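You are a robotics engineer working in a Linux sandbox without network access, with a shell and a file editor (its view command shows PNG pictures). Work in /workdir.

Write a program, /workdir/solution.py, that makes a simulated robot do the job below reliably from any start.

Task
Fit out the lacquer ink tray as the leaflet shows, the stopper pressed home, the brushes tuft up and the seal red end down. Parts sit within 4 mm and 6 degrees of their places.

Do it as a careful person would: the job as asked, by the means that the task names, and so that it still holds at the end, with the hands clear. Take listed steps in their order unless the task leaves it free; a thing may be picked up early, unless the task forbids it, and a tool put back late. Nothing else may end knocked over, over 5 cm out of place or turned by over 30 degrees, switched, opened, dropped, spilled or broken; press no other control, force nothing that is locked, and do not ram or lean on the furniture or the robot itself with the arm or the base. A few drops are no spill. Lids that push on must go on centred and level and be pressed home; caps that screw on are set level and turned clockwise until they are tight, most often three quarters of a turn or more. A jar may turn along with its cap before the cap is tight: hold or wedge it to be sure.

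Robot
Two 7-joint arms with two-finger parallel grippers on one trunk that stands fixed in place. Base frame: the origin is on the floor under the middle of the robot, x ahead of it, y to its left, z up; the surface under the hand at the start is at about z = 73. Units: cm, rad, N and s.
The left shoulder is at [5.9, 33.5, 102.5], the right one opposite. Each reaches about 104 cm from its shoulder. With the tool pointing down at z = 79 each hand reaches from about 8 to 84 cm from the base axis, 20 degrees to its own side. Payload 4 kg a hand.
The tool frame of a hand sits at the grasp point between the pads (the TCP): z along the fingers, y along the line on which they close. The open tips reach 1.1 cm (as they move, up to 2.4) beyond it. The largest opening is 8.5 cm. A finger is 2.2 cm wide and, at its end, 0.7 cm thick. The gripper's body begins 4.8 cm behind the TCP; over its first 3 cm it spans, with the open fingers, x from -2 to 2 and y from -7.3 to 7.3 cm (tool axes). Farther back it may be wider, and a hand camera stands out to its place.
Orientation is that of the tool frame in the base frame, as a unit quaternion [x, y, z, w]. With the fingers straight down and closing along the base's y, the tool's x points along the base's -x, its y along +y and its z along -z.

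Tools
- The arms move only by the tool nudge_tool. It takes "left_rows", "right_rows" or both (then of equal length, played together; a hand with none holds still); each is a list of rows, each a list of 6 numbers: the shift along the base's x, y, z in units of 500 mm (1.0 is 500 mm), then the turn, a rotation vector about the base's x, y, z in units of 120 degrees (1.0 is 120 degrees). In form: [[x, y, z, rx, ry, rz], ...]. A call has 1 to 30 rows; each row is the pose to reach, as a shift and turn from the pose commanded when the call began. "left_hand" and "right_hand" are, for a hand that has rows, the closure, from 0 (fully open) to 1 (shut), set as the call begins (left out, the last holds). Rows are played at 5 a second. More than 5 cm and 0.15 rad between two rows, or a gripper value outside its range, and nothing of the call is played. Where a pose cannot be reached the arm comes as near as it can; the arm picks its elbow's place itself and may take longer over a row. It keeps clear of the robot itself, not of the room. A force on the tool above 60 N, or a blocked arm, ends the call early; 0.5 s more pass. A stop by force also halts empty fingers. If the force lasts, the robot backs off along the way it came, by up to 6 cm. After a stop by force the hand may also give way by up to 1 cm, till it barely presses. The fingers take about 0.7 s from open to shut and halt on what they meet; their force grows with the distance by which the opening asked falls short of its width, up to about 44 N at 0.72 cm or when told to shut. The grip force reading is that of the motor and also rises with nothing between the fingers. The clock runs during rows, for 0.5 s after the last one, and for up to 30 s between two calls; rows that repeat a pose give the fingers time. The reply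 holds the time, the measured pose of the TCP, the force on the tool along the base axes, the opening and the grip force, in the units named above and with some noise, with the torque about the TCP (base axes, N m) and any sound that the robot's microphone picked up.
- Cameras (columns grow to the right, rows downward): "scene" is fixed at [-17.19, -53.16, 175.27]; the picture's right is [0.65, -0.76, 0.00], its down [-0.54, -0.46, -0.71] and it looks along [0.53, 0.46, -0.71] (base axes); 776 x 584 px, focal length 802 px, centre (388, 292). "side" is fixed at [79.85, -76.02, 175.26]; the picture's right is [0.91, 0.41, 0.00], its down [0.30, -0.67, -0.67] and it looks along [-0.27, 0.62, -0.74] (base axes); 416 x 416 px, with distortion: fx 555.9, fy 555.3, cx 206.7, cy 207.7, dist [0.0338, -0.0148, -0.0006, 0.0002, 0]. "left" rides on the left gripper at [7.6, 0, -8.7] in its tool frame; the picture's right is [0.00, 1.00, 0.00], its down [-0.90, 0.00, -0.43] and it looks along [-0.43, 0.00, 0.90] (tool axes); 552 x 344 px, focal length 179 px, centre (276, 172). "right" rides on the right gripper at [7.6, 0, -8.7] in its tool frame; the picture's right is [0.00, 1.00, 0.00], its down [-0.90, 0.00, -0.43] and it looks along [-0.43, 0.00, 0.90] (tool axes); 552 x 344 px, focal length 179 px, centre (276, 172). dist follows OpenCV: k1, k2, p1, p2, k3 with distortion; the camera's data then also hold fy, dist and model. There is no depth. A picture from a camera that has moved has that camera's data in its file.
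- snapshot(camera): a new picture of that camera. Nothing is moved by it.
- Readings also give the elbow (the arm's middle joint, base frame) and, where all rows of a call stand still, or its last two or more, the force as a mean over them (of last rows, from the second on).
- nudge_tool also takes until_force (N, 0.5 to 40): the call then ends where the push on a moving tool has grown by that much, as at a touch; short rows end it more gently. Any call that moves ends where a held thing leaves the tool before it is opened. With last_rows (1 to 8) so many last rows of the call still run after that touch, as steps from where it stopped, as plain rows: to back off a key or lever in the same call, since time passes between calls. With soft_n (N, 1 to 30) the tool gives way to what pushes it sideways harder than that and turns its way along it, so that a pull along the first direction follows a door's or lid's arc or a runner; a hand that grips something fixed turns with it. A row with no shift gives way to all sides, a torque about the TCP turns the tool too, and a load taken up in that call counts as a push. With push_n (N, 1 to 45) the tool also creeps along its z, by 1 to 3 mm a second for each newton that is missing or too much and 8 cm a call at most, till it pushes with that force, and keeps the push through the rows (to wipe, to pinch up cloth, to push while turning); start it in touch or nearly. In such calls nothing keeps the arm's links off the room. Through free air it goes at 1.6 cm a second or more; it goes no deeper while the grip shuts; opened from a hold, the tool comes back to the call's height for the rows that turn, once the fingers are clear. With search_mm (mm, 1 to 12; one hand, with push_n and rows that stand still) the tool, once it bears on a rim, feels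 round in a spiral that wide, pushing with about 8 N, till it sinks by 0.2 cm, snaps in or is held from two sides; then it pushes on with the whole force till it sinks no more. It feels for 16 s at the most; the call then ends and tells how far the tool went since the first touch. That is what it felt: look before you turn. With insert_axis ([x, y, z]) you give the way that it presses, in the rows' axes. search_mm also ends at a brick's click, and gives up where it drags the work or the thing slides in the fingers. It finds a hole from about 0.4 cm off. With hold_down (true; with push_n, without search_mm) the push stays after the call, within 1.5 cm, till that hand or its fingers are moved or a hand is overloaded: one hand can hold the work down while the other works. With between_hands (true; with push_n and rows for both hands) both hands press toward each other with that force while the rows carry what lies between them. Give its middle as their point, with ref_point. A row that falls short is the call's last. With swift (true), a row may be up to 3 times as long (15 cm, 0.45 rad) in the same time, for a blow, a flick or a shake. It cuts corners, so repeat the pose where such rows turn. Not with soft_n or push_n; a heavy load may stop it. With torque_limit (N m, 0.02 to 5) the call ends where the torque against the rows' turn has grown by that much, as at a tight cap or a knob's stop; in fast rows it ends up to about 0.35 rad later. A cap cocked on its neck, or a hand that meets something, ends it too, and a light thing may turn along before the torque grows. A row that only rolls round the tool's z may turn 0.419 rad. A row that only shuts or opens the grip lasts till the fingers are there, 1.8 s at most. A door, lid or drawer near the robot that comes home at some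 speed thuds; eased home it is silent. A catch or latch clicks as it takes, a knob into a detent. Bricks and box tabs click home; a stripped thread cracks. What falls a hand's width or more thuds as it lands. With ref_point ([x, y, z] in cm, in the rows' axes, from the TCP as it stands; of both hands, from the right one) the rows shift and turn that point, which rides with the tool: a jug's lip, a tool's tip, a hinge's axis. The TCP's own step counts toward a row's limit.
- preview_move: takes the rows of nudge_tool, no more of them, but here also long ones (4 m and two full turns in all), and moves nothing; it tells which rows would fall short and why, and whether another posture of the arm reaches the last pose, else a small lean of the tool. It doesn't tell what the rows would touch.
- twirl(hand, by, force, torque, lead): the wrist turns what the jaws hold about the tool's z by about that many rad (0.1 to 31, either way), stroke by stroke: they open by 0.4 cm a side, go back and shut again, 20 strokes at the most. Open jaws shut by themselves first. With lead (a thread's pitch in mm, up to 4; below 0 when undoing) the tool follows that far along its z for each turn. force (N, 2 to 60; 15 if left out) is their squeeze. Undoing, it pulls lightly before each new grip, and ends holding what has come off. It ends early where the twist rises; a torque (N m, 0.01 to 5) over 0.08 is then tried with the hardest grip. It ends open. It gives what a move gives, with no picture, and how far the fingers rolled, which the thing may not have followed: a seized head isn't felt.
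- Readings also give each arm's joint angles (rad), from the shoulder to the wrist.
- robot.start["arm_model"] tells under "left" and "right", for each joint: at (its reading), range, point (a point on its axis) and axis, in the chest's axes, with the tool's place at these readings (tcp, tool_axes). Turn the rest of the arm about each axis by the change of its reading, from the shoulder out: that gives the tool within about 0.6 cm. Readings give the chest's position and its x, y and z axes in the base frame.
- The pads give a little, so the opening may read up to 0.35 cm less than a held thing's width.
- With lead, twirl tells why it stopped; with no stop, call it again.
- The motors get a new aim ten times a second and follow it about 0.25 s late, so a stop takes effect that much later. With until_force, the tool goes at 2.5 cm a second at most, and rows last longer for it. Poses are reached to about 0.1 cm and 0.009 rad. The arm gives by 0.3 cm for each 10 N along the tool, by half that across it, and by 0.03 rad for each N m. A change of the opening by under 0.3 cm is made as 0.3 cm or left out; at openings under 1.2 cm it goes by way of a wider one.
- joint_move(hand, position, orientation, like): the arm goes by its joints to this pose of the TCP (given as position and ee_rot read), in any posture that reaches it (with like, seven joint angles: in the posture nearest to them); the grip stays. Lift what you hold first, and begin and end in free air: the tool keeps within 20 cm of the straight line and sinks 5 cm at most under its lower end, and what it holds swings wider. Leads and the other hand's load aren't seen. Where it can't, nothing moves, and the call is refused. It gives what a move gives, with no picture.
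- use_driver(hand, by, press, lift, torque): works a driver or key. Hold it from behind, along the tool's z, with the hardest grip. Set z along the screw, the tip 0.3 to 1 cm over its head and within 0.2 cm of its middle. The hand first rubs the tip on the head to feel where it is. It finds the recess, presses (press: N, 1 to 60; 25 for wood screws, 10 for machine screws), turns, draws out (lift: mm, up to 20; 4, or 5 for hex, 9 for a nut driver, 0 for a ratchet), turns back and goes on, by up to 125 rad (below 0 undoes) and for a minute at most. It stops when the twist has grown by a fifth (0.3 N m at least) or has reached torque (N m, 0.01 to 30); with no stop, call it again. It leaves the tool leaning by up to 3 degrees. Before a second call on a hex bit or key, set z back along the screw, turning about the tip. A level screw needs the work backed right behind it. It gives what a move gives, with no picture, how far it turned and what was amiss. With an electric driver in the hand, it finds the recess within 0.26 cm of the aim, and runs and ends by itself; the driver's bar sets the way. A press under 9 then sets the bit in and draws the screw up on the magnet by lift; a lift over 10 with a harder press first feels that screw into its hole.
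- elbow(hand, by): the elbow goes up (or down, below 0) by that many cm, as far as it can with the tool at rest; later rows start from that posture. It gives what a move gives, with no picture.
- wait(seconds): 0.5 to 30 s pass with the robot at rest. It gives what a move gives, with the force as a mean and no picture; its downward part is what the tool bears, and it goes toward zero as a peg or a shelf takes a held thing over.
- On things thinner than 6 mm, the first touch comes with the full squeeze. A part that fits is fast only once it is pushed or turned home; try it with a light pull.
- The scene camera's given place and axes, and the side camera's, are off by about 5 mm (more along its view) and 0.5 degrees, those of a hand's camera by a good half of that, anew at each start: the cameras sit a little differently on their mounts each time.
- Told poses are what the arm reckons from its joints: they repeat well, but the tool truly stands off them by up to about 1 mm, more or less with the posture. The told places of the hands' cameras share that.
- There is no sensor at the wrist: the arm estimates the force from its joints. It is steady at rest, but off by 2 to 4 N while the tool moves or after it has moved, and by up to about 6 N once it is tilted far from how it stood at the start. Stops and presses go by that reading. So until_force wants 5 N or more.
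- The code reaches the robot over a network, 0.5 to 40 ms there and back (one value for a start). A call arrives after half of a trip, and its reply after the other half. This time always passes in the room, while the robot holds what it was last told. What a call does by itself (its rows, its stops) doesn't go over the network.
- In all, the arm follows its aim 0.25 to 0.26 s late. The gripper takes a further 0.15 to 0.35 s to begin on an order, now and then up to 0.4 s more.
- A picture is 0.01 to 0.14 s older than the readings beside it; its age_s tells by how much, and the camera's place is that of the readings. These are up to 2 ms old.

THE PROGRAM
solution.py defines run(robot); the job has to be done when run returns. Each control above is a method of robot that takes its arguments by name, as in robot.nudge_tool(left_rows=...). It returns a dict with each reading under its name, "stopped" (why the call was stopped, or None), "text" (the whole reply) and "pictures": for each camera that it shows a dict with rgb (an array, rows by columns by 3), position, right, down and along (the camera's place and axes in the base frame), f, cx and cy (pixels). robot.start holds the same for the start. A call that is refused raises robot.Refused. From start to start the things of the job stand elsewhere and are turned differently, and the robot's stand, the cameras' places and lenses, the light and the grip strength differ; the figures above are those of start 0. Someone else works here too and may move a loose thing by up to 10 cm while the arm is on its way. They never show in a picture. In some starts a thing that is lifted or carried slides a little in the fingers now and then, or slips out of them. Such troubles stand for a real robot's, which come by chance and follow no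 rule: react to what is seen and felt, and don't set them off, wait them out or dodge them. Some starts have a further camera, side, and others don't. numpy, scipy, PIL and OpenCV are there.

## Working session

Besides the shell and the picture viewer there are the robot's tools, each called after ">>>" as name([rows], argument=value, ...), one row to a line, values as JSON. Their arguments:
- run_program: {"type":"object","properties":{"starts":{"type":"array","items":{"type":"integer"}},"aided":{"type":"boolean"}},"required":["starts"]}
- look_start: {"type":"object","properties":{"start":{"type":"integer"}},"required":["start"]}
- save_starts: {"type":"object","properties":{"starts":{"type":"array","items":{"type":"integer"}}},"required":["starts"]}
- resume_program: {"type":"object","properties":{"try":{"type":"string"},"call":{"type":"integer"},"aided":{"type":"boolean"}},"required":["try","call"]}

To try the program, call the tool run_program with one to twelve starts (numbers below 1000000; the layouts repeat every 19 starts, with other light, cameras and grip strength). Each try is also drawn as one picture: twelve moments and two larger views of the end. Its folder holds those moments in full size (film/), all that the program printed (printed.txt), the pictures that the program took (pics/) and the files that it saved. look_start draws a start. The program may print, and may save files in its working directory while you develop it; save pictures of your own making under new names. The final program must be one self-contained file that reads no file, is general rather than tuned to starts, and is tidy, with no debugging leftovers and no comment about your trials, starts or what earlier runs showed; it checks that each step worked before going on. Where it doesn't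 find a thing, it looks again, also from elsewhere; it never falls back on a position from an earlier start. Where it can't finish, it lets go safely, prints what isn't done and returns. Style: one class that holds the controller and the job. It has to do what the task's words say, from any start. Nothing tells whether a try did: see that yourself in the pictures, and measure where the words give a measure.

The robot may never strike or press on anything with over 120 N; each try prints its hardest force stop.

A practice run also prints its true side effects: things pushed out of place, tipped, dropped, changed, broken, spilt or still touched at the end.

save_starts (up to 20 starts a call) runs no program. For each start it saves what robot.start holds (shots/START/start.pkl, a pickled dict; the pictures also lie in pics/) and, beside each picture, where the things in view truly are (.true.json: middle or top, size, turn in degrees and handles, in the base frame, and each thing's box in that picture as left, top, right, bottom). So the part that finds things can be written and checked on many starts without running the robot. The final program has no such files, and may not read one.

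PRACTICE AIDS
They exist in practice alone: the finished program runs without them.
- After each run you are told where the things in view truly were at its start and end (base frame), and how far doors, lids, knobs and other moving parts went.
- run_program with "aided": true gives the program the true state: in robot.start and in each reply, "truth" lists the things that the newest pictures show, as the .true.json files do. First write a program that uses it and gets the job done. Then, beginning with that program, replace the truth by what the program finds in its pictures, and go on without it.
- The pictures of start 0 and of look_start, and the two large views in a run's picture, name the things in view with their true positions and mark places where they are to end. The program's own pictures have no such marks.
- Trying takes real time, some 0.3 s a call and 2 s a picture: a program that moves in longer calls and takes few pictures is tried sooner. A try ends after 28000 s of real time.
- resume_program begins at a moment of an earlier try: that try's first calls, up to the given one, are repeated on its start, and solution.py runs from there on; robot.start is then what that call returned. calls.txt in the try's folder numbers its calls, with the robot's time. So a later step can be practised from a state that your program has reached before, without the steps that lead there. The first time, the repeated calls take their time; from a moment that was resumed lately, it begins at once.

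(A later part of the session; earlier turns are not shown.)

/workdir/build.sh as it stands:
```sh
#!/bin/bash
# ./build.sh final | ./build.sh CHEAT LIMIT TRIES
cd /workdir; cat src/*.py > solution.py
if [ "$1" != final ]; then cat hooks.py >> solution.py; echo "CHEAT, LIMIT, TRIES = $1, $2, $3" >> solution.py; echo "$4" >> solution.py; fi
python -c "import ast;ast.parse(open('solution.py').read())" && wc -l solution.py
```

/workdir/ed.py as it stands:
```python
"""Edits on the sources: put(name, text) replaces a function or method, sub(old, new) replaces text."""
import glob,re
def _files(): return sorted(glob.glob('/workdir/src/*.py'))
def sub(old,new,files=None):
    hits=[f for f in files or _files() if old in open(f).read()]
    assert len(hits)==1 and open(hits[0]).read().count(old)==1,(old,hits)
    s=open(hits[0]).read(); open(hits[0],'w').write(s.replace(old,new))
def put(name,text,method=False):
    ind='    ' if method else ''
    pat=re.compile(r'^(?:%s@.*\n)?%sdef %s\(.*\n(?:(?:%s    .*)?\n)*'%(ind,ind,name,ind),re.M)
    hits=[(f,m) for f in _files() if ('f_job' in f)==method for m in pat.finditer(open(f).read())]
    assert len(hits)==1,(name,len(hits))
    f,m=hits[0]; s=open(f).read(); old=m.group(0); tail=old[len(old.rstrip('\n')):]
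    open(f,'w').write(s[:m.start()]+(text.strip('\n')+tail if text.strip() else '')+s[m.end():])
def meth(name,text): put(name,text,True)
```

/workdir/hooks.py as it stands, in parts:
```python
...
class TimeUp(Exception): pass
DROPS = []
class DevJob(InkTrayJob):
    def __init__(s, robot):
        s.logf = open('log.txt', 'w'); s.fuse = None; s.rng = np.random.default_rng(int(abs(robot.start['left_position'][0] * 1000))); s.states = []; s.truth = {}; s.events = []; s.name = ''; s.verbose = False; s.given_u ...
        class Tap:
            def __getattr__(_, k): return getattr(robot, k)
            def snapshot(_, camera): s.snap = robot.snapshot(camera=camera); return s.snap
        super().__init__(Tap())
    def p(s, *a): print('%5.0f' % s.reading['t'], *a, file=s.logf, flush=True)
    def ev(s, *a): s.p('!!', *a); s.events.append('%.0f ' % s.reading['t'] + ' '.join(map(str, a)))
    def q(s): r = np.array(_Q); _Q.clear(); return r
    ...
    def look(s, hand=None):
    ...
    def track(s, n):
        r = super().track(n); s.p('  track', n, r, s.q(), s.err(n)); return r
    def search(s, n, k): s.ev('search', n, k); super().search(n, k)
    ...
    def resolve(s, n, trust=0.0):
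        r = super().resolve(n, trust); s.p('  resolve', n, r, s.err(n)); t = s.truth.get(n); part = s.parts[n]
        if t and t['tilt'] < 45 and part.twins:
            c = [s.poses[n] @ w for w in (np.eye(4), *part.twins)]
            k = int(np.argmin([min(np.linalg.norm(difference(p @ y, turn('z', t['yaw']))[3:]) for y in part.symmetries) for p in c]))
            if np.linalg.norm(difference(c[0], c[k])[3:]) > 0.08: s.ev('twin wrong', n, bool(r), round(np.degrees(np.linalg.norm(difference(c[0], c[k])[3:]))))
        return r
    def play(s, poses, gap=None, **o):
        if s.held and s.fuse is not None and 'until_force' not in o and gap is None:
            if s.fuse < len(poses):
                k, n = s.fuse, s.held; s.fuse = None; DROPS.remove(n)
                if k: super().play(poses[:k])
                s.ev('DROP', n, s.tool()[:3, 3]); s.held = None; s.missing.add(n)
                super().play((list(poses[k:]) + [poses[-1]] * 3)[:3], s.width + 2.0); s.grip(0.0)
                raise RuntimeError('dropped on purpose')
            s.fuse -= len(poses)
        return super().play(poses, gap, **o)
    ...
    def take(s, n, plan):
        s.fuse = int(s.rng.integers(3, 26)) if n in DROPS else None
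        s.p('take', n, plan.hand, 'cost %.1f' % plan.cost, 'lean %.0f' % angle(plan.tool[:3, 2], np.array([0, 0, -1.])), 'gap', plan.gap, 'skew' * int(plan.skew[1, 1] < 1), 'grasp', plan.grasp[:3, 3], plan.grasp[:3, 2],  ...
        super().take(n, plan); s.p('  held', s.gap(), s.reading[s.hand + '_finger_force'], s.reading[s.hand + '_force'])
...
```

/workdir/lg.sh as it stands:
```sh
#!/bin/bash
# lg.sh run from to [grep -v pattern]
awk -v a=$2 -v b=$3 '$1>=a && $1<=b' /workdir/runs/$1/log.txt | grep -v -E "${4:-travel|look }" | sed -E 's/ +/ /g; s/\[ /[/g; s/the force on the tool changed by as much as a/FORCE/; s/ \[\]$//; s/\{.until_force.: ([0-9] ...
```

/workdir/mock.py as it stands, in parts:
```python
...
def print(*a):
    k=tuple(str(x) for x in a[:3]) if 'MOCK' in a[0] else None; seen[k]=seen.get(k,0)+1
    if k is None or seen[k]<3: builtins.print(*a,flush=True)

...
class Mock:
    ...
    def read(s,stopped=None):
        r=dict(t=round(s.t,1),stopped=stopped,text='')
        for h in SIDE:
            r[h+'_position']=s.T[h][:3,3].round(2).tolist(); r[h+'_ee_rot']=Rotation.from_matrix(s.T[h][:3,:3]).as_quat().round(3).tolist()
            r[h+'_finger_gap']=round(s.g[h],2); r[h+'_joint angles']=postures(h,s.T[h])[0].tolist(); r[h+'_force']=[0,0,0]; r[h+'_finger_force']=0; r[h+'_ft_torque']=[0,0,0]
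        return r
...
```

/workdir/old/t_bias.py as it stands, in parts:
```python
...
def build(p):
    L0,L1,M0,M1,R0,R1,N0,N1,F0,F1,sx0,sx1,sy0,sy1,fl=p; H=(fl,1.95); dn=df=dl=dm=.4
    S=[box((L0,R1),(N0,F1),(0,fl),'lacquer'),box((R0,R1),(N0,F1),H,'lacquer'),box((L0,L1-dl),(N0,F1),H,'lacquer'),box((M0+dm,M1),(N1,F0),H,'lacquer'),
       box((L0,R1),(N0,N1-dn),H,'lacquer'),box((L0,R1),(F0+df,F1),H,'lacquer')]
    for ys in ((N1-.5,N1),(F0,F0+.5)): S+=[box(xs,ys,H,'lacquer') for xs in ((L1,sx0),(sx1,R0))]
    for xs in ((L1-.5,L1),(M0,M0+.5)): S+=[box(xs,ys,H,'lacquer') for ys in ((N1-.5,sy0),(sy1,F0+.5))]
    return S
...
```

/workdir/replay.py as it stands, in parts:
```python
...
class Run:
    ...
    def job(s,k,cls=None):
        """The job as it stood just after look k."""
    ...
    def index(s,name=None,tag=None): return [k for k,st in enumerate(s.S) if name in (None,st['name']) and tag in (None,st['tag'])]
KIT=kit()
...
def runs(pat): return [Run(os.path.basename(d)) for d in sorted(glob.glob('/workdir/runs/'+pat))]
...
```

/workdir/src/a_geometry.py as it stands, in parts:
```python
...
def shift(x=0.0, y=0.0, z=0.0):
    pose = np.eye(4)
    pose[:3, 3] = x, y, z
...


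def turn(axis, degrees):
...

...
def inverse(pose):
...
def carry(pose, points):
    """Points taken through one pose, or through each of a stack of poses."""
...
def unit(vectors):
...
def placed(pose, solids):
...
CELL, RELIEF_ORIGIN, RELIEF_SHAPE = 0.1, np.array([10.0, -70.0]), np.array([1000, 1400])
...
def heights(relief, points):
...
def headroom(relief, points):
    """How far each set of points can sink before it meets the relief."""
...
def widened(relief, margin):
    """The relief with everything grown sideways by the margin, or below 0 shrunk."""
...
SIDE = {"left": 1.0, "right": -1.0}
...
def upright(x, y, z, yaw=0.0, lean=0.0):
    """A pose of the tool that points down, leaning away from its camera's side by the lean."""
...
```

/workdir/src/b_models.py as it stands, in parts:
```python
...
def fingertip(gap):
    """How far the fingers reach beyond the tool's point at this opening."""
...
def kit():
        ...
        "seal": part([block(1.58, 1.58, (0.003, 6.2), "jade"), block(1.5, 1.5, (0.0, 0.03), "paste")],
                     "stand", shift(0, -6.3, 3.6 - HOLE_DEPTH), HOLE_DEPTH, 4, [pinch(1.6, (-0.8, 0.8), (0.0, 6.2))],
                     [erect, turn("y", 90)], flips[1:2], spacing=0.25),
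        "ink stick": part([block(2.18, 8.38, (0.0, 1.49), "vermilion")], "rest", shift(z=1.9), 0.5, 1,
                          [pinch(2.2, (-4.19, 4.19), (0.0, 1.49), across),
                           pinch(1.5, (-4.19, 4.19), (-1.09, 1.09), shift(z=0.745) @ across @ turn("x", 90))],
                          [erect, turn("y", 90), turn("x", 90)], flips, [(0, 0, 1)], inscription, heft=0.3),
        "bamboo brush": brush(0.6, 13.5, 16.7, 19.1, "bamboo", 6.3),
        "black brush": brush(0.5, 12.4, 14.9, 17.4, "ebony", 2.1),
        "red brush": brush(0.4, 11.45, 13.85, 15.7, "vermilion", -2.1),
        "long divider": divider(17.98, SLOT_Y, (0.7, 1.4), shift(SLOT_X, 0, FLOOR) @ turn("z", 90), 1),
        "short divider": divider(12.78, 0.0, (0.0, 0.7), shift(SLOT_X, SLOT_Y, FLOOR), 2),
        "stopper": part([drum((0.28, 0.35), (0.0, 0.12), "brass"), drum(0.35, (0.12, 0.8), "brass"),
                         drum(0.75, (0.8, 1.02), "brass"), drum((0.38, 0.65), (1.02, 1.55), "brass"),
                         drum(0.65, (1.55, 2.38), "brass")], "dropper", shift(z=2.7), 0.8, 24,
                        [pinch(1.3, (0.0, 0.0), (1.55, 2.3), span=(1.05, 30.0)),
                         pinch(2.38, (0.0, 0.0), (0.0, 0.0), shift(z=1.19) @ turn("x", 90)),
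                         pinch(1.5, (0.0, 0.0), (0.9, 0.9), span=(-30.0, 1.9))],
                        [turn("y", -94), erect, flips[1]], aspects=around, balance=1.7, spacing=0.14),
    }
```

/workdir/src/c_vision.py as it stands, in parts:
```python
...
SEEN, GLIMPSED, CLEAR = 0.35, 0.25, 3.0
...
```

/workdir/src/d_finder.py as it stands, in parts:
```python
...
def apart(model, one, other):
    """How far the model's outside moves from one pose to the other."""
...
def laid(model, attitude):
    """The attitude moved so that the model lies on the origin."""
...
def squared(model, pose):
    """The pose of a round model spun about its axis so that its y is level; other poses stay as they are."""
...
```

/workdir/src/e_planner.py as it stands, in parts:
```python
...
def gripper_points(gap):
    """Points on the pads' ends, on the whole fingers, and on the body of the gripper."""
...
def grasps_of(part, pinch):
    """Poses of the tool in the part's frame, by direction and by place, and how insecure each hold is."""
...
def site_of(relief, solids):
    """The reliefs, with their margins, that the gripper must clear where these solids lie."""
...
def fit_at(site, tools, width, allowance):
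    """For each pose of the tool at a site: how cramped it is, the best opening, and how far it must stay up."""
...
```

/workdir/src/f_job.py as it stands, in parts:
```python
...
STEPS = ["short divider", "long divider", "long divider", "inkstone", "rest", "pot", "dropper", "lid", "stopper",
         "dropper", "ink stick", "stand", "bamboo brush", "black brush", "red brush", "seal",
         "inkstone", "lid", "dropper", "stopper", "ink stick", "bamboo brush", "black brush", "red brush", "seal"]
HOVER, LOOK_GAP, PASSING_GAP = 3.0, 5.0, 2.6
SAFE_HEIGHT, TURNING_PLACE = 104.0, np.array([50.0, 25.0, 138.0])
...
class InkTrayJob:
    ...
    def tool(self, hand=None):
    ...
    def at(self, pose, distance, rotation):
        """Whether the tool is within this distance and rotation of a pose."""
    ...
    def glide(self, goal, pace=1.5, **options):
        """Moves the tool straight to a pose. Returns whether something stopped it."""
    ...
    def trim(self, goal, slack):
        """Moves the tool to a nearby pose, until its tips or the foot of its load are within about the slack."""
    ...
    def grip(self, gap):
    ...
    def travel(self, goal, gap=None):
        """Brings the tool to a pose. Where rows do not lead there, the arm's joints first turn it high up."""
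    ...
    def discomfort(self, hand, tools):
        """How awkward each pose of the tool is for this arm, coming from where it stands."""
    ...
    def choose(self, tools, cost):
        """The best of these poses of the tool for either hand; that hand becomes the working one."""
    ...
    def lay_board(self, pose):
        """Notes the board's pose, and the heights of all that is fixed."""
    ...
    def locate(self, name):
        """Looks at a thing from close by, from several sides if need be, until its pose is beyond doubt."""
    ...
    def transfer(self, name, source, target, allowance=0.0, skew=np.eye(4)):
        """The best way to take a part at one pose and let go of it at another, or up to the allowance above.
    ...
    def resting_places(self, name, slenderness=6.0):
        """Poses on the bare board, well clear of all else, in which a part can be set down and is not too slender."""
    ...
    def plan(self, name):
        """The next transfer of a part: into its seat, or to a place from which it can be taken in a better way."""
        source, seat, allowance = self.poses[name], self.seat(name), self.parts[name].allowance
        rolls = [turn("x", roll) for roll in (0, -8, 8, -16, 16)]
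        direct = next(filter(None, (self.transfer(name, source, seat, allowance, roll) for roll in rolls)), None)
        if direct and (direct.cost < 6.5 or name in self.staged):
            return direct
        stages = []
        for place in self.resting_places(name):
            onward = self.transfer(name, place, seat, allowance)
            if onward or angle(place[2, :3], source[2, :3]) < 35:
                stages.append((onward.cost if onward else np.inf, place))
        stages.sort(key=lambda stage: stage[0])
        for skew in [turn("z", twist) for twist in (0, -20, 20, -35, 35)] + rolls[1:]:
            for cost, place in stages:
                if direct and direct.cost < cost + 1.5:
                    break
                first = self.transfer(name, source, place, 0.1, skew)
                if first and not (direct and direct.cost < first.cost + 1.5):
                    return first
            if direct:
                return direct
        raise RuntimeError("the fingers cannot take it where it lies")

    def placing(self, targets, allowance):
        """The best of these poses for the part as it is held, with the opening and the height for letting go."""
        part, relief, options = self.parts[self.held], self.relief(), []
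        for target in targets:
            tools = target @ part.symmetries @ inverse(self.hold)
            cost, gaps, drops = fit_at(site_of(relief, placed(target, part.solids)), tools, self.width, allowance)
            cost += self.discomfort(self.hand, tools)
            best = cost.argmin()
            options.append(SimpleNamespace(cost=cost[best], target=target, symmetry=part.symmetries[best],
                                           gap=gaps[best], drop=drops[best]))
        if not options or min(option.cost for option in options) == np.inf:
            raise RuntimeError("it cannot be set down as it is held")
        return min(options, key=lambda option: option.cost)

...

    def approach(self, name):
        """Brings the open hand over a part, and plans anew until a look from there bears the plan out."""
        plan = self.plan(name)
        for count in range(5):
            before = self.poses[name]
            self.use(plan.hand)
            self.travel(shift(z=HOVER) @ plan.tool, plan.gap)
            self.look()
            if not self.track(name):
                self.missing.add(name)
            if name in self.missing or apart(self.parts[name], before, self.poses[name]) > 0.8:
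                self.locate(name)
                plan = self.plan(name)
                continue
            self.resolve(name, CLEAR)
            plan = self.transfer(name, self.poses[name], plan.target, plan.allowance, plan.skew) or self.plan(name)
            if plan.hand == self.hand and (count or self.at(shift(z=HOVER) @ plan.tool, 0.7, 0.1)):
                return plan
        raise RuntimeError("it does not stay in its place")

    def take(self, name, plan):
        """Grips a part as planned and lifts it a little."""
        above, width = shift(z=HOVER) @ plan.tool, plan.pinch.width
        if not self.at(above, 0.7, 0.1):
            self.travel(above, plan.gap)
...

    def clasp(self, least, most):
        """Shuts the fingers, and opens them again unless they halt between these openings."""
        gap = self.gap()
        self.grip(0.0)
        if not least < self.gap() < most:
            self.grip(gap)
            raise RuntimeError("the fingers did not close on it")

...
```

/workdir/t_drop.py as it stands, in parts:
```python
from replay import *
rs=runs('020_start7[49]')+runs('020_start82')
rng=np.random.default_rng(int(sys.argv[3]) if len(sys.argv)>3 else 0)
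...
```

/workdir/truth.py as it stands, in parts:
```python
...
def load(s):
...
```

View /workdir/v/a.png

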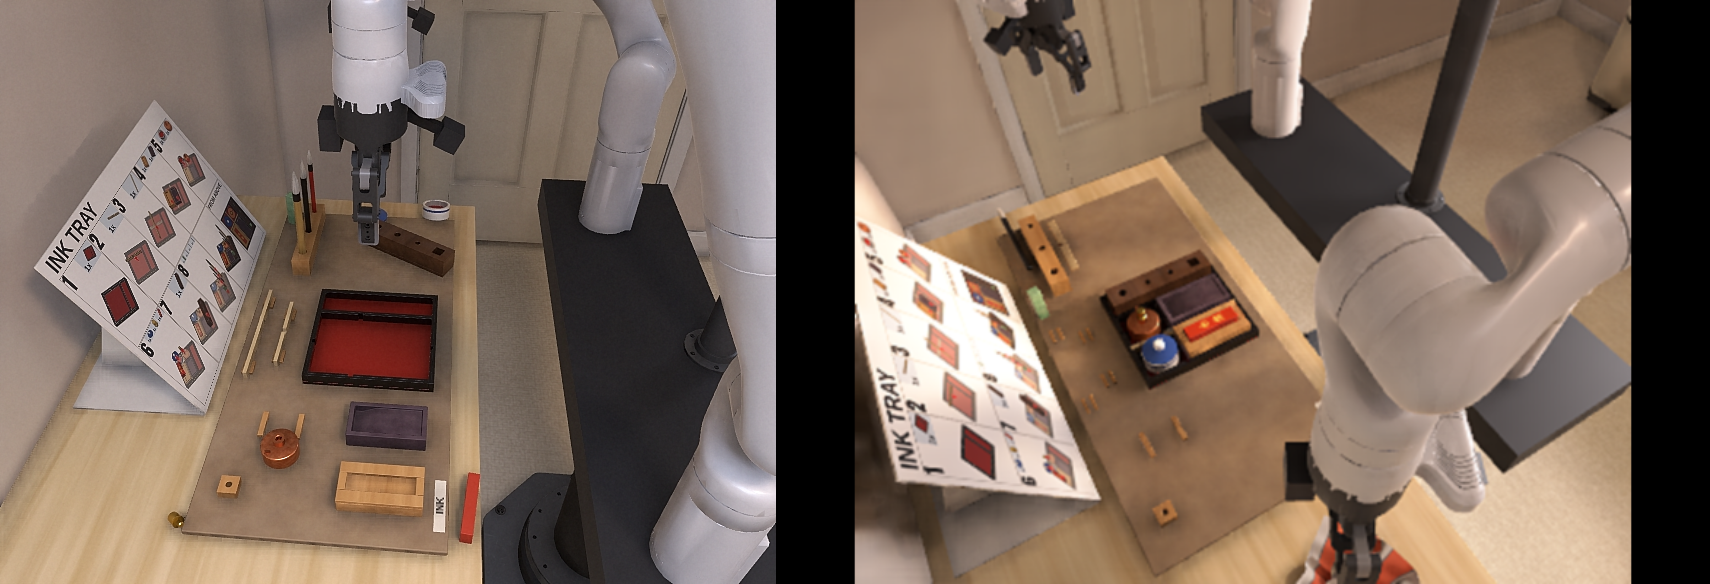

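```bash
cd /workdir; cp -r src src_bak_022; python - <<'E'
from ed import *
sub('''    def clasp(self, least, most):
''','''    def shove(self, name):
        """Pushes a part along the ground with the shut fingers, lengthwise or sideways, to where it has more room."""
        start, way = self.shoving(name)
        self.travel(shift(z=HOVER) @ start, 0.0)
        self.trim(shift(z=HOVER) @ start, 0.2)
        self.since[name] = self.count
        if not self.glide(start, until_force=8.0):
            self.glide(shift(*way) @ start, 0.5, until_force=8.0)
            self.put(name, shift(*self.tool()[:3, 3] - start[:3, 3] - SHOVE_LEAD * unit(way)) @ self.poses[name])
            self.glide(shift(*-SHOVE_LEAD * unit(way)) @ self.tool())
        self.glide(shift(z=HOVER) @ self.tool())

    def clasp(self, least, most):
''')
sub('''    def placing(self, targets, allowance):
''','''    def shoving(self, name):
        """The pose of the tool behind a part, and the way from there, for the push that gains it most room."""
        part, pose, relief = self.parts[name], self.poses[name], self.relief(without=name)
        points, middle, site = carry(pose, part.edges.points), carry(pose, part.middle), site_of(relief, [])
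        level, (x, y) = heights(relief, middle), pose[:2, part.size.argmax()]
        room = np.minimum(CELL * cv2.distanceTransform(np.uint8(relief < level + 0.3), cv2.DIST_L2, 5), 6.0)
        fingers = np.array([upright(side, 0.0, 0.15, yaw, lean) @ shift(-0.7 * np.sign(lean), 0.0, -fingertip(0.0))
                            for side in (-0.5, 0.0, 0.5) for yaw in (0, 180) for lean in range(-45, 46, 15)])
        options = [(np.inf, None, None)]
        for heading in np.degrees(np.arctan2(y, x)) + np.arange(0, 360, 90):
            frame = shift(*middle[:2], level) @ turn("z", heading)
            starts = frame @ shift(y=carry(inverse(frame), points)[:, 1].min() - SHOVE_LEAD - 0.7) @ fingers
            cramped = np.min([self.discomfort(hand, starts) for hand in SIDE], 0)
            for way in np.outer(np.arange(16.0), frame[:3, 1]):
                cramped = np.where(np.isinf(fit_at(site, shift(*way) @ starts, 0.0, 0.0)[0]), np.inf, cramped)
                if headroom(relief, points + way) < -0.15 or heights(relief, middle + 1.2 * way) < level - 0.1:
                    break
                gain = heights(room, points + way).mean() - heights(room, points).mean()
                options.append((0.2 * cramped.min() - gain if gain > 0.3 else np.inf, starts[cramped.argmin()], way))
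        cost, start, way = min(options, key=lambda option: option[0])
        if cost == np.inf:
            raise RuntimeError("the fingers cannot take it where it lies")
        return self.choose(start[None], 0.0), way + SHOVE_LEAD * unit(way)

    def placing(self, targets, allowance):
''')
sub("HOVER, LOOK_GAP, PASSING_GAP = 3.0, 5.0, 2.6","HOVER, LOOK_GAP, PASSING_GAP, SHOVE_LEAD = 3.0, 5.0, 2.6, 1.3")
E
cat > t_shove.py <<'E'
from replay import *
for lean in (-45,45):
    T=upright(0,0,0,0,lean)@shift(-0.7*np.sign(lean),0,-fingertip(0)); p=carry(T,gripper_points(0.)[0]); print(lean,p[p[:,2].argmin()])
r=Run('022_start107')
class J(InkTrayJob):
    def use(s,h): s.hand=h
for n,k in (('short divider',None),('black brush',None)):
    ks=r.index(n,'peek'); k=ks[3]; j=r.job(k,J)
    print(n,k,(inverse(j.board)@j.poses[n]).round(1)[:3].tolist())
    t=time.time(); start,way=j.shoving(n); print(j.hand,(inverse(j.board)@start).round(1)[:3].tolist(),way@j.board[:3,:3],time.time()-t)
    j.poses[n]=shift(*way-1.3*unit(way))@j.poses[n]
    try: print(j.plan(n).cost)
    except RuntimeError as e: print(e)
E
./py t_shove.py
```

```text
-45 [-0.   0.7 -0. ]
45 [ 0.   0.7 -0. ]
short divider 16 [[-1.0, 0.0, 0.0, 24.6], [0.0, 0.0, 1.0, 9.6], [0.0, 1.0, -0.0, 0.3]]
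left [[-0.0, -1.0, 0.0, 16.3], [-0.9, 0.0, 0.5, 10.3], [-0.5, 0.0, -0.9, 2.7]] [ 7.3  -0.14  0.  ] 0.3403940200805664
7.430793356920276
black brush 239 [[0.0, -0.0, 1.0, 22.0], [-0.4, 0.9, 0.0, 17.1], [-0.9, -0.4, -0.0, 0.5]]Traceback (most recent call last):
  File "/workdir/t_shove.py", line 10, in <module>
    t=time.time(); start,way=j.shoving(n); print(j.hand,(inverse(j.board)@start).round(1)[:3].tolist(),way@j.board[:3,:3],time.time()-t)
                             ~~~~~~~~~^^^
  File "/workdir/src/f_job.py", line 538, in shoving
    raise RuntimeError("the fingers cannot take it where it lies")
RuntimeError: the fingers cannot take it where it lies
```

```bash
cd /workdir; cat > t_tmp.py <<'E'
from replay import *
r=Run('022_start107')
n='black brush'; k=r.index(n,'peek')[3]; j=r.job(k); part=KIT[n]
print({a:(inverse(j.board)@b)[:3,3].round(1).tolist() for a,b in j.poses.items() if 'brush' in a or a in('seal','short divider')}, j.missing)
P=j.poses[n]; rel=j.relief(without=n)
grasps,own=grasps_of(part,part.pinches[0]); fr=squared(part,P)@part.symmetries
site=site_of(rel,placed(P,part.solids))
t,p=np.nonzero(np.isfinite(own)); G=grasps[t,p]
for c in (0,12):
    tools=fr[c]@G; ok=tools[:,2,2]<-0.5; tools=tools[ok]; g=G[ok]
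    f=fit_at(site,tools,1.0,50); o=np.argsort(f[2])[:4]
    for i in o: print(c,g[i,:3,3].round(1),g[i,:3,2].round(2),f[:,i].round(2), j.discomfort('right',tools[i][None]))
print(len(j.resting_places(n)))
E
./py t_tmp.py
```

```text
{'seal': [12.0, 18.4, 0.0], 'bamboo brush': [19.3, 23.6, 3.1], 'black brush': [22.0, 17.1, 0.5], 'red brush': [29.0, 13.9, 0.4], 'short divider': [24.7, 9.7, 0.3]} {'bamboo brush'}
0 [ 2.1  0.  10.8] [-0.87  0.   -0.5 ] [7.03 1.7  2.05] [0.32]
0 [ 2.   0.  10.8] [-0.87  0.   -0.5 ] [7.41 1.7  2.2 ] [0.32]
0 [ 1.8  0.  10.8] [-0.87  0.   -0.5 ] [7.78 1.7  2.35] [0.32]
0 [ 2.1  0.  10.4] [-0.97  0.   -0.26] [8.69 1.7  2.4 ] [0.19]
12 [-2.1  0.  10.8] [ 0.87  0.   -0.5 ] [7.03 1.7  2.05] [0.44]
12 [-2.   0.  10.8] [ 0.87  0.   -0.5 ] [7.41 1.7  2.2 ] [0.44]
12 [-1.8  0.  10.8] [ 0.87  0.   -0.5 ] [7.78 1.7  2.35] [0.44]
12 [-2.1  0.  10.4] [ 0.97  0.   -0.26] [7.89 1.7  2.4 ] [0.24]
8
```

```bash
cd /workdir; python - <<'E'
from ed import *
meth('shoving','''
    def shoving(self, name):
        """The pose of the tool behind a part, and the way from there, for a push after which it is easy to take."""
        part, pose, relief = self.parts[name], self.poses[name], self.relief(without=name)
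        points, centre, site = carry(pose, part.edges.points), carry(pose, part.balance), site_of(relief, [])
        level, (x, y) = heights(relief, centre), pose[:2, part.size.argmax()]
        fingers = np.array([upright(side, 0.0, 0.15, yaw, lean) @ shift(-0.7 * np.sign(lean), 0.0, -fingertip(0.0))
                            for side in (-0.5, 0.0, 0.5) for yaw in (0, 180) for lean in range(-45, 46, 15)])
        options = [(np.inf, None, None)]
        for heading in np.degrees(np.arctan2(y, x)) + np.arange(0, 360, 90):
            frame = shift(*centre[:2], level) @ turn("z", heading)
            starts = frame @ shift(y=carry(inverse(frame), points)[:, 1].min() - 0.7 - SHOVE_LEAD) @ fingers
            cramped, costs = np.min([self.discomfort(hand, starts) for hand in SIDE], 0), []
            for way in np.outer(np.arange(0.0, 16.0, SHOVE_LEAD), frame[:3, 1]):
                cramped[np.isinf(fit_at(site, shift(*way) @ starts, 0.0, 0.0)[0])] = np.inf
                if (cramped.min() == np.inf or headroom(relief, points + way) < -0.15
                        or heights(relief, centre + way + frame[:3, 1]) < level - 0.1):
                    break
                grasp = self.transfer(name, shift(*way) @ pose, shift(*way) @ pose, 0.1) if way.any() else None
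                costs.append(grasp.cost + 0.3 * len(costs) if grasp else np.inf)
                options.append((max(costs[-2:]) + cramped.min(), starts[cramped.argmin()], way))
        cost, start, way = min(options, key=lambda option: option[0])
        if cost == np.inf:
            raise RuntimeError("the fingers cannot take it where it lies")
        return self.choose(start[None], 0.0), way + SHOVE_LEAD * unit(way)
''')
E
cat > t_shove.py <<'E'
from replay import *
class J(InkTrayJob):
    def use(s,h): s.hand=h
rs=runs('020_start7[49]')+runs('020_start82')
rng=np.random.default_rng(int(sys.argv[3]) if len(sys.argv)>3 else 0)
names=[n for n in dict.fromkeys(STEPS) if any(a in n for a in sys.argv[1].split(','))]
def tryplan(j,n):
    try: return j.plan(n)
    except RuntimeError: return None
for n in names:
    part=KIT[n]; res=[]; t0=time.time()
    for trial in range(int(sys.argv[2])):
        r=rs[trial%len(rs)]; k=r.index(n,'peek')[0]; j=r.job(k,J)
        rel=j.relief(without=n)
        atts=[a@t for a in part.attitudes for t in (np.eye(4),*(part.twins if len(part.twins)<5 else []))]
        atts=[a for a in atts if abs(a[2,:3])@part.size<part.size.min()*1.1 or n=='stopper']
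        pts=np.vstack([part.edges.points,part.faces.points]); near=widened(rel,0.8)
        while True:
            ia=rng.integers(len(atts)); yaw=rng.choice([0,90,180,270])+rng.normal()*8
            p=j.board@shift(rng.uniform(-26,28),rng.uniform(-9,19))@turn('z',yaw)@laid(part,atts[ia])
            w=carry(p,pts)
            if headroom(rel,w)>-0.05 and (heights(near,w)>j.board[2,3]+1.5).any(): break
        j.poses[n]=p; q=inverse(j.board)@p
        if tryplan(j,n): res.append('.'); continue
        try: start,way=j.shoving(n)
        except RuntimeError: res.append('X'); print('  X',n,r.name,carry(q,part.middle).round(1),q[:3,part.size.argmax()].round(2)); continue
        j.poses[n]=shift(*way-SHOVE_LEAD*unit(way))@p
        res.append(('s%.0f' if tryplan(j,n) else 'F%.0f')%np.linalg.norm(way))
    print(n,' '.join(res),'%.0fs'%(time.time()-t0),flush=True)
E
(timeout 550 ./py t_shove.py brush 24 > /tmp/d1.txt 2>&1 &) ; timeout 550 ./py t_shove.py divider,seal,stick,stopper 10; cat /tmp/d1.txt
```

```text
  X short divider 020_start79 [25.8 11.1  0.3] [1.   0.08 0.  ]
short divider . . . . . . . X . . 36s
  X long divider 020_start74 [13.2 10.3  0.3] [-0.1  -0.99  0.  ]
long divider . . . s9 . . . . . X 35s
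  X stopper 020_start79 [13.5 12.1  1.2] [ 0. -0. -1.]
  X stopper 020_start82 [15.4 16.4  1.2] [-0. -0. -1.]
  X stopper 020_start79 [16.  11.6  0.7] [-1.   -0.03 -0.07]
  X stopper 020_start74 [11.1 -4.3  1.2] [-0.  0. -1.]
  X stopper 020_start82 [10.8 -1.3  1.2] [-0. -0. -1.]
stopper . X X . X . X . X . 145s
  X ink stick 020_start79 [20.4 11.2  0.7] [ 1. -0.  0.]
  X ink stick 020_start74 [22.8 17.5  0.7] [0.99 0.11 0.  ]
  X ink stick 020_start82 [18.7 10.8  0.7] [ 1.   -0.04  0.  ]
ink stick . X . . . . X . X . 137s
  X seal 020_start74 [24.1 17.   0.8] [-0.98 -0.2   0.  ]
  X seal 020_start74 [21.1 17.   0.8] [ 0.98 -0.21 -0.  ]
seal s9 s6 s10 X s9 . . . . X 192s
bamboo brush . . . . . . . . . . . s7 s14 . . . . . . . . . . . 63s
  X black brush 020_start79 [ 1.2 10.7  0.5] [-1.   -0.08  0.  ]
black brush . . . . s7 s12 . . . s7 . . s12 . s7 . X s14 . s7 s8 . . . 140s
  X red brush 020_start79 [ 4.8 11.5  0.4] [-1.  0.  0.]
  X red brush 020_start74 [-2.6 10.1  0.4] [-1.   -0.04  0.  ]
  X red brush 020_start82 [10.5  3.5  0.4] [-0.1  -0.99  0.  ]
red brush . X . . . . X . X s10 . . s5 . . . . . . . . . . . 81s
```

```bash
cd /workdir; python - <<'E'
from ed import *
meth('approach','''
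    def approach(self, name):
        """Brings the open hand over a part, and plans anew until a look from there bears the plan out."""
        plan = self.plan(name)
        for count in range(6):
            before = self.poses[name]
            if plan:
                self.use(plan.hand)
                self.travel(shift(z=HOVER) @ plan.tool, plan.gap)
                self.look()
                if not self.track(name):
                    self.missing.add(name)
            else:
                self.shove(name)
            if not plan or name in self.missing or apart(self.parts[name], before, self.poses[name]) > 0.8:
                self.locate(name)
                plan = self.plan(name)
                continue
            self.resolve(name, CLEAR)
            plan = self.transfer(name, self.poses[name], plan.target, plan.allowance, plan.skew) or self.plan(name)
            if plan and plan.hand == self.hand and (count or self.at(shift(z=HOVER) @ plan.tool, 0.7, 0.1)):
                return plan
        raise RuntimeError("it does not stay in its place")
''')
sub('''            if direct:
                return direct
        raise RuntimeError("the fingers cannot take it where it lies")
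''','''            if direct:
                break
        return direct
''')
sub('"""The next transfer of a part: into its seat, or to a place from which it can be taken in a better way."""','"""The next transfer of a part, if any: into its seat, or to a place from which it is better to take."""')
s=open('hooks.py').read()
s=s.replace("s.width + 2.0); s.grip(0.0)","s.width + 2.0)")
s=s.replace("DROPS = []","DROPS, RESUME = [], None")
s=s.replace("""        super().__init__(Tap())
""","""        if RESUME:
            Tap.start = {**robot.start, 'pictures': {h: robot.snapshot(camera=h)['pictures'][h] for h in SIDE}}
        super().__init__(Tap())
    def survey(s):
        if not RESUME: return super().survey()
        import base64; st = pickle.loads(base64.b64decode(RESUME))
        s.poses, s.done, s.cameras, s.board_colours, s.hand = st['poses'], set(st['done']), st['cameras'], st['colours'], st['hand']
        s.since = dict.fromkeys(s.poses, 0); s.missing = st['more']['missing']; s.lay_board(st['board']); STEPS[:] = st['steps']; s.look()
    def shove(s, n):
        s.ev('shove', n); s.verbose = True
        try: super().shove(n)
        finally: s.verbose = False
""")
open('hooks.py','w').write(s)
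E
cat > resume.py <<'E'
# resume.py RUN TIME "step,step" [extra python]: builds a dev solution that goes on from the last empty-handed look before TIME
import pickle,sys,base64,subprocess,re
run,t,steps=sys.argv[1],float(sys.argv[2]),sys.argv[3].split(',')
S=pickle.load(open(f'/workdir/runs/{run}/states.pkl','rb'))
st=dict([x for x in S if x['t']<=t and not x['held']][-1]); st['steps']=steps; st.pop('truth')
subprocess.run(['./build.sh','False',str(st['t']+1500),'6','RESUME = %r\n%s'%(base64.b64encode(pickle.dumps(st)).decode(),' '.join(sys.argv[4:]))])
L=open(f'/workdir/runs/{run}/calls.txt').read().split('\n')
print(st['t'],st['tag'],st['name'],st['more'])
for l in L:
    m=re.search(r'(\d+\.\d+)',l)
    if m and abs(float(m.group(1))-st['t'])<0.6: print(l[:110])
E
head -3 runs/022_start107/calls.txt | cut -c1-200; python resume.py 022_start107 140 "short divider"
```

```text
1 0.2 s snapshot
2 0.2 s snapshot
3 6.0 s nudge_tool
2196 solution.py
134.6 peek short divider {'missing': set(), 'staged': set()}
48 134.6 s nudge_tool
49 134.6 s snapshot
```

>>> resume_program(try="022_start107", call=49, aided=true)

```text
start 107: the program ran to its end; ended at 264 s after 49 calls; force stops 0; side effects: none; picture: runs/023_start107/film.png
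truly, at the start (base frame, cm): short divider middle [64.7, -22.3, 74.6], turned -98.0 degrees; long divider middle [64.0, 2.0, 74.6], turned -90.0 degrees; purple inkstone middle [35.6, 21.9, 75.1], turned 95.0 degrees; ink stick rest middle [41.0, 32.8, 75.1], turned -66.0 degrees; vermilion ink stick middle [52.5, 19.9, 74.6], turned -19.0 degrees; copper water dropper middle [45.6, 16.2, 75.6], turned -9.0 degrees; seal paste pot middle [38.5, -24.9, 75.1], turned 150.0 degrees; blue porcelain lid middle [47.0, -30.1, 75.2], turned -178.0 degrees; walnut brush stand middle [43.1, -12.0, 75.7], turned -80.0 degrees; bamboo writing brush middle [60.0, -15.0, 83.8], turned -90.0 degrees; black writing brush middle [60.0, -21.0, 83.0], turned -90.0 degrees; red writing brush middle [60.0, -27.0, 82.1], turned -90.0 degrees; green stone seal middle [64.4, -10.0, 77.0], turned -82.0 degrees; brass stopper middle [57.7, 17.0, 74.6], turned -170.0 degrees; lacquer ink tray middle [46.0, 2.0, 74.9], turned -90.0 degrees; ink kit board middle [50.0, 2.0, 75.0], turned -90.0 degrees
truly, at the end (base frame, cm): short divider middle [48.5, 4.3, 75.2], turned -90.0 degrees; long divider middle [64.0, 2.0, 74.6], turned -90.0 degrees; purple inkstone middle [35.6, 21.9, 75.1], turned 95.0 degrees; ink stick rest middle [41.0, 32.8, 75.1], turned -66.0 degrees; vermilion ink stick middle [52.5, 19.9, 74.6], turned -19.0 degrees; copper water dropper middle [45.6, 16.2, 75.6], turned -9.0 degrees; seal paste pot middle [38.5, -24.9, 75.1], turned 150.0 degrees; blue porcelain lid middle [47.0, -30.1, 75.2], turned -178.0 degrees; walnut brush stand middle [43.1, -12.0, 75.7], turned -80.0 degrees; bamboo writing brush middle [60.0, -15.0, 83.8], turned -90.0 degrees; black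 writing brush middle [60.0, -21.0, 83.0], turned -90.0 degrees; red writing brush middle [60.0, -27.0, 82.1], turned -90.0 degrees; green stone seal middle [64.4, -10.0, 77.0], turned -82.0 degrees; brass stopper middle [57.7, 17.0, 74.6], turned -170.0 degrees; striped cloth middle [51.5, 51.3, 75.7], its own corners [[61.4, 56.1, 74.8], [64.6, 51.6, 74.4], [42.5, 39.5, 73.0], [41.9, 56.4, 73.0]], 29% lying open
The ink tray is fitted out.
2 events, t 263.5 cpu 33
```

```bash
cd /workdir; W=150 ./lg.sh 023_start107 0 215 "look|resolve|from"
```

```text
 135 === attempt short divider
 144 travel r [54.31 -22.94 91.94] [-0.34 0. -0.94] miss [0.04 0.06 0.07] [-1. 1. -4.] q [-0.04 0.85 -0.46 1.11 0.23 1.58 -0.37] [0.22 1.58 -0.37] c 0
 144 track short divider True [0.69 0.69 0.69 0.69 0.69] err [-0.03 0.01 0.03] yaw -0.1 tilt 90.0/90
 144 !! shove short divider
 173 nudge r {} [50.05 -45.94 100.12] F [0.3, -1.0, 1.2] gap 5.0 0.0
 173 travel r [50. -46. 100.] [0. 0. -1.] miss [-0.05 -0.06 -0.12] [-1. 2. 3.] q [-0.26 0.39 0.05 1.51 -0.02 1.24 -1.79] [0.31 1.27 -2.08] c 0.0
 178 nudge l {} [53.27 15.2 89.57] F [-1.6, -0.4, -0.2] gap 0.0 34.3
 185 nudge l {} [56.25 -14.34 83.98] F [-2.0, 2.4, -0.4] gap 0.0 34.9
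 186 nudge l {} [56.3 -14.33 79.53] F [-1.1, 1.3, -0.3] gap 0.0 34.8
 186 travel l [56.29 -14.3 79.56] [0.5 -0.01 -0.87] miss [-0.01 0.03 0.03] [-3. -4. 8.] q [0.94 0.96 0.02 1.31 0.67 0.65 1.74] [0.93 0.74 1.58] c 0.0
 186 trim 0.20 0 -1 3 3 -3 -4 8
 188 nudge l u8 [56.27 -14.25 76.55] F [-0.7, 0.7, 0.0] gap 0.0 34.7
 192 nudge l u8 [56.11 -22.09 76.59] F [-0.4, 2.3, -0.1] gap 0.0 34.4
 193 nudge l {} [56.17 -20.83 76.64] F [-0.9, -0.4, -0.8] gap 0.0 34.5
 194 nudge l {} [56.18 -20.78 79.62] F [-0.9, 0.5, -1.3] gap 0.0 34.8
 199 travel l [50. 46. 100.] [0. 0. -1.] miss [0.02 -0.05 -0.01] [4. 0. -2.] q [-0.27 0.39 0.04 1.51 -0.02 1.24 2.4 ] [0.31 1.27 2.11] c 0.0
 202 travel r [55.59 -29.5 84.28] [0.17 0.3 -0.94] miss [0.04 -0.07 0.04] [6. -2. -1.] q [-0.25 0.62 -0.18 1.81 -0.37 0.61 -1.7 ] [0.05 0.57 -2.06] c 
 202 track short divider True [0.54 0.53 0.54 0.53 0.53] err [-0.04 0.09 -0.02] yaw -0.2 tilt 90.0/90
```

```bash
cd /workdir; sed -i 's/s.rng.integers(3, 26)/s.rng.integers(7, 22)/' hooks.py; ./build.sh False 3500 4 "DROPS = list(dict.fromkeys(STEPS))"; cat > evs.sh <<'E'
#!/bin/bash
for d in /workdir/runs/$1; do echo "== $(basename $d) $(tail -n2 $d/printed.txt | head -1 | cut -c1-80)"; grep -v -E "slid|no sweep|sound|search .* 0$|on purpose" $d/events.txt | sed -E 's/ +/ /g; s/the fingers cannot take it where it lies/NOTAKE/; s/(DROP [a-z ]*) \[.*/\1/; s/ (brush|divider)//g; s/the .* is not to be found/LOST/; s/it slipped from the fingers/SLIP/' | cut -c1-70 | paste -sd'|'; done
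E
chmod +x evs.sh
```

```text
2195 solution.py
```

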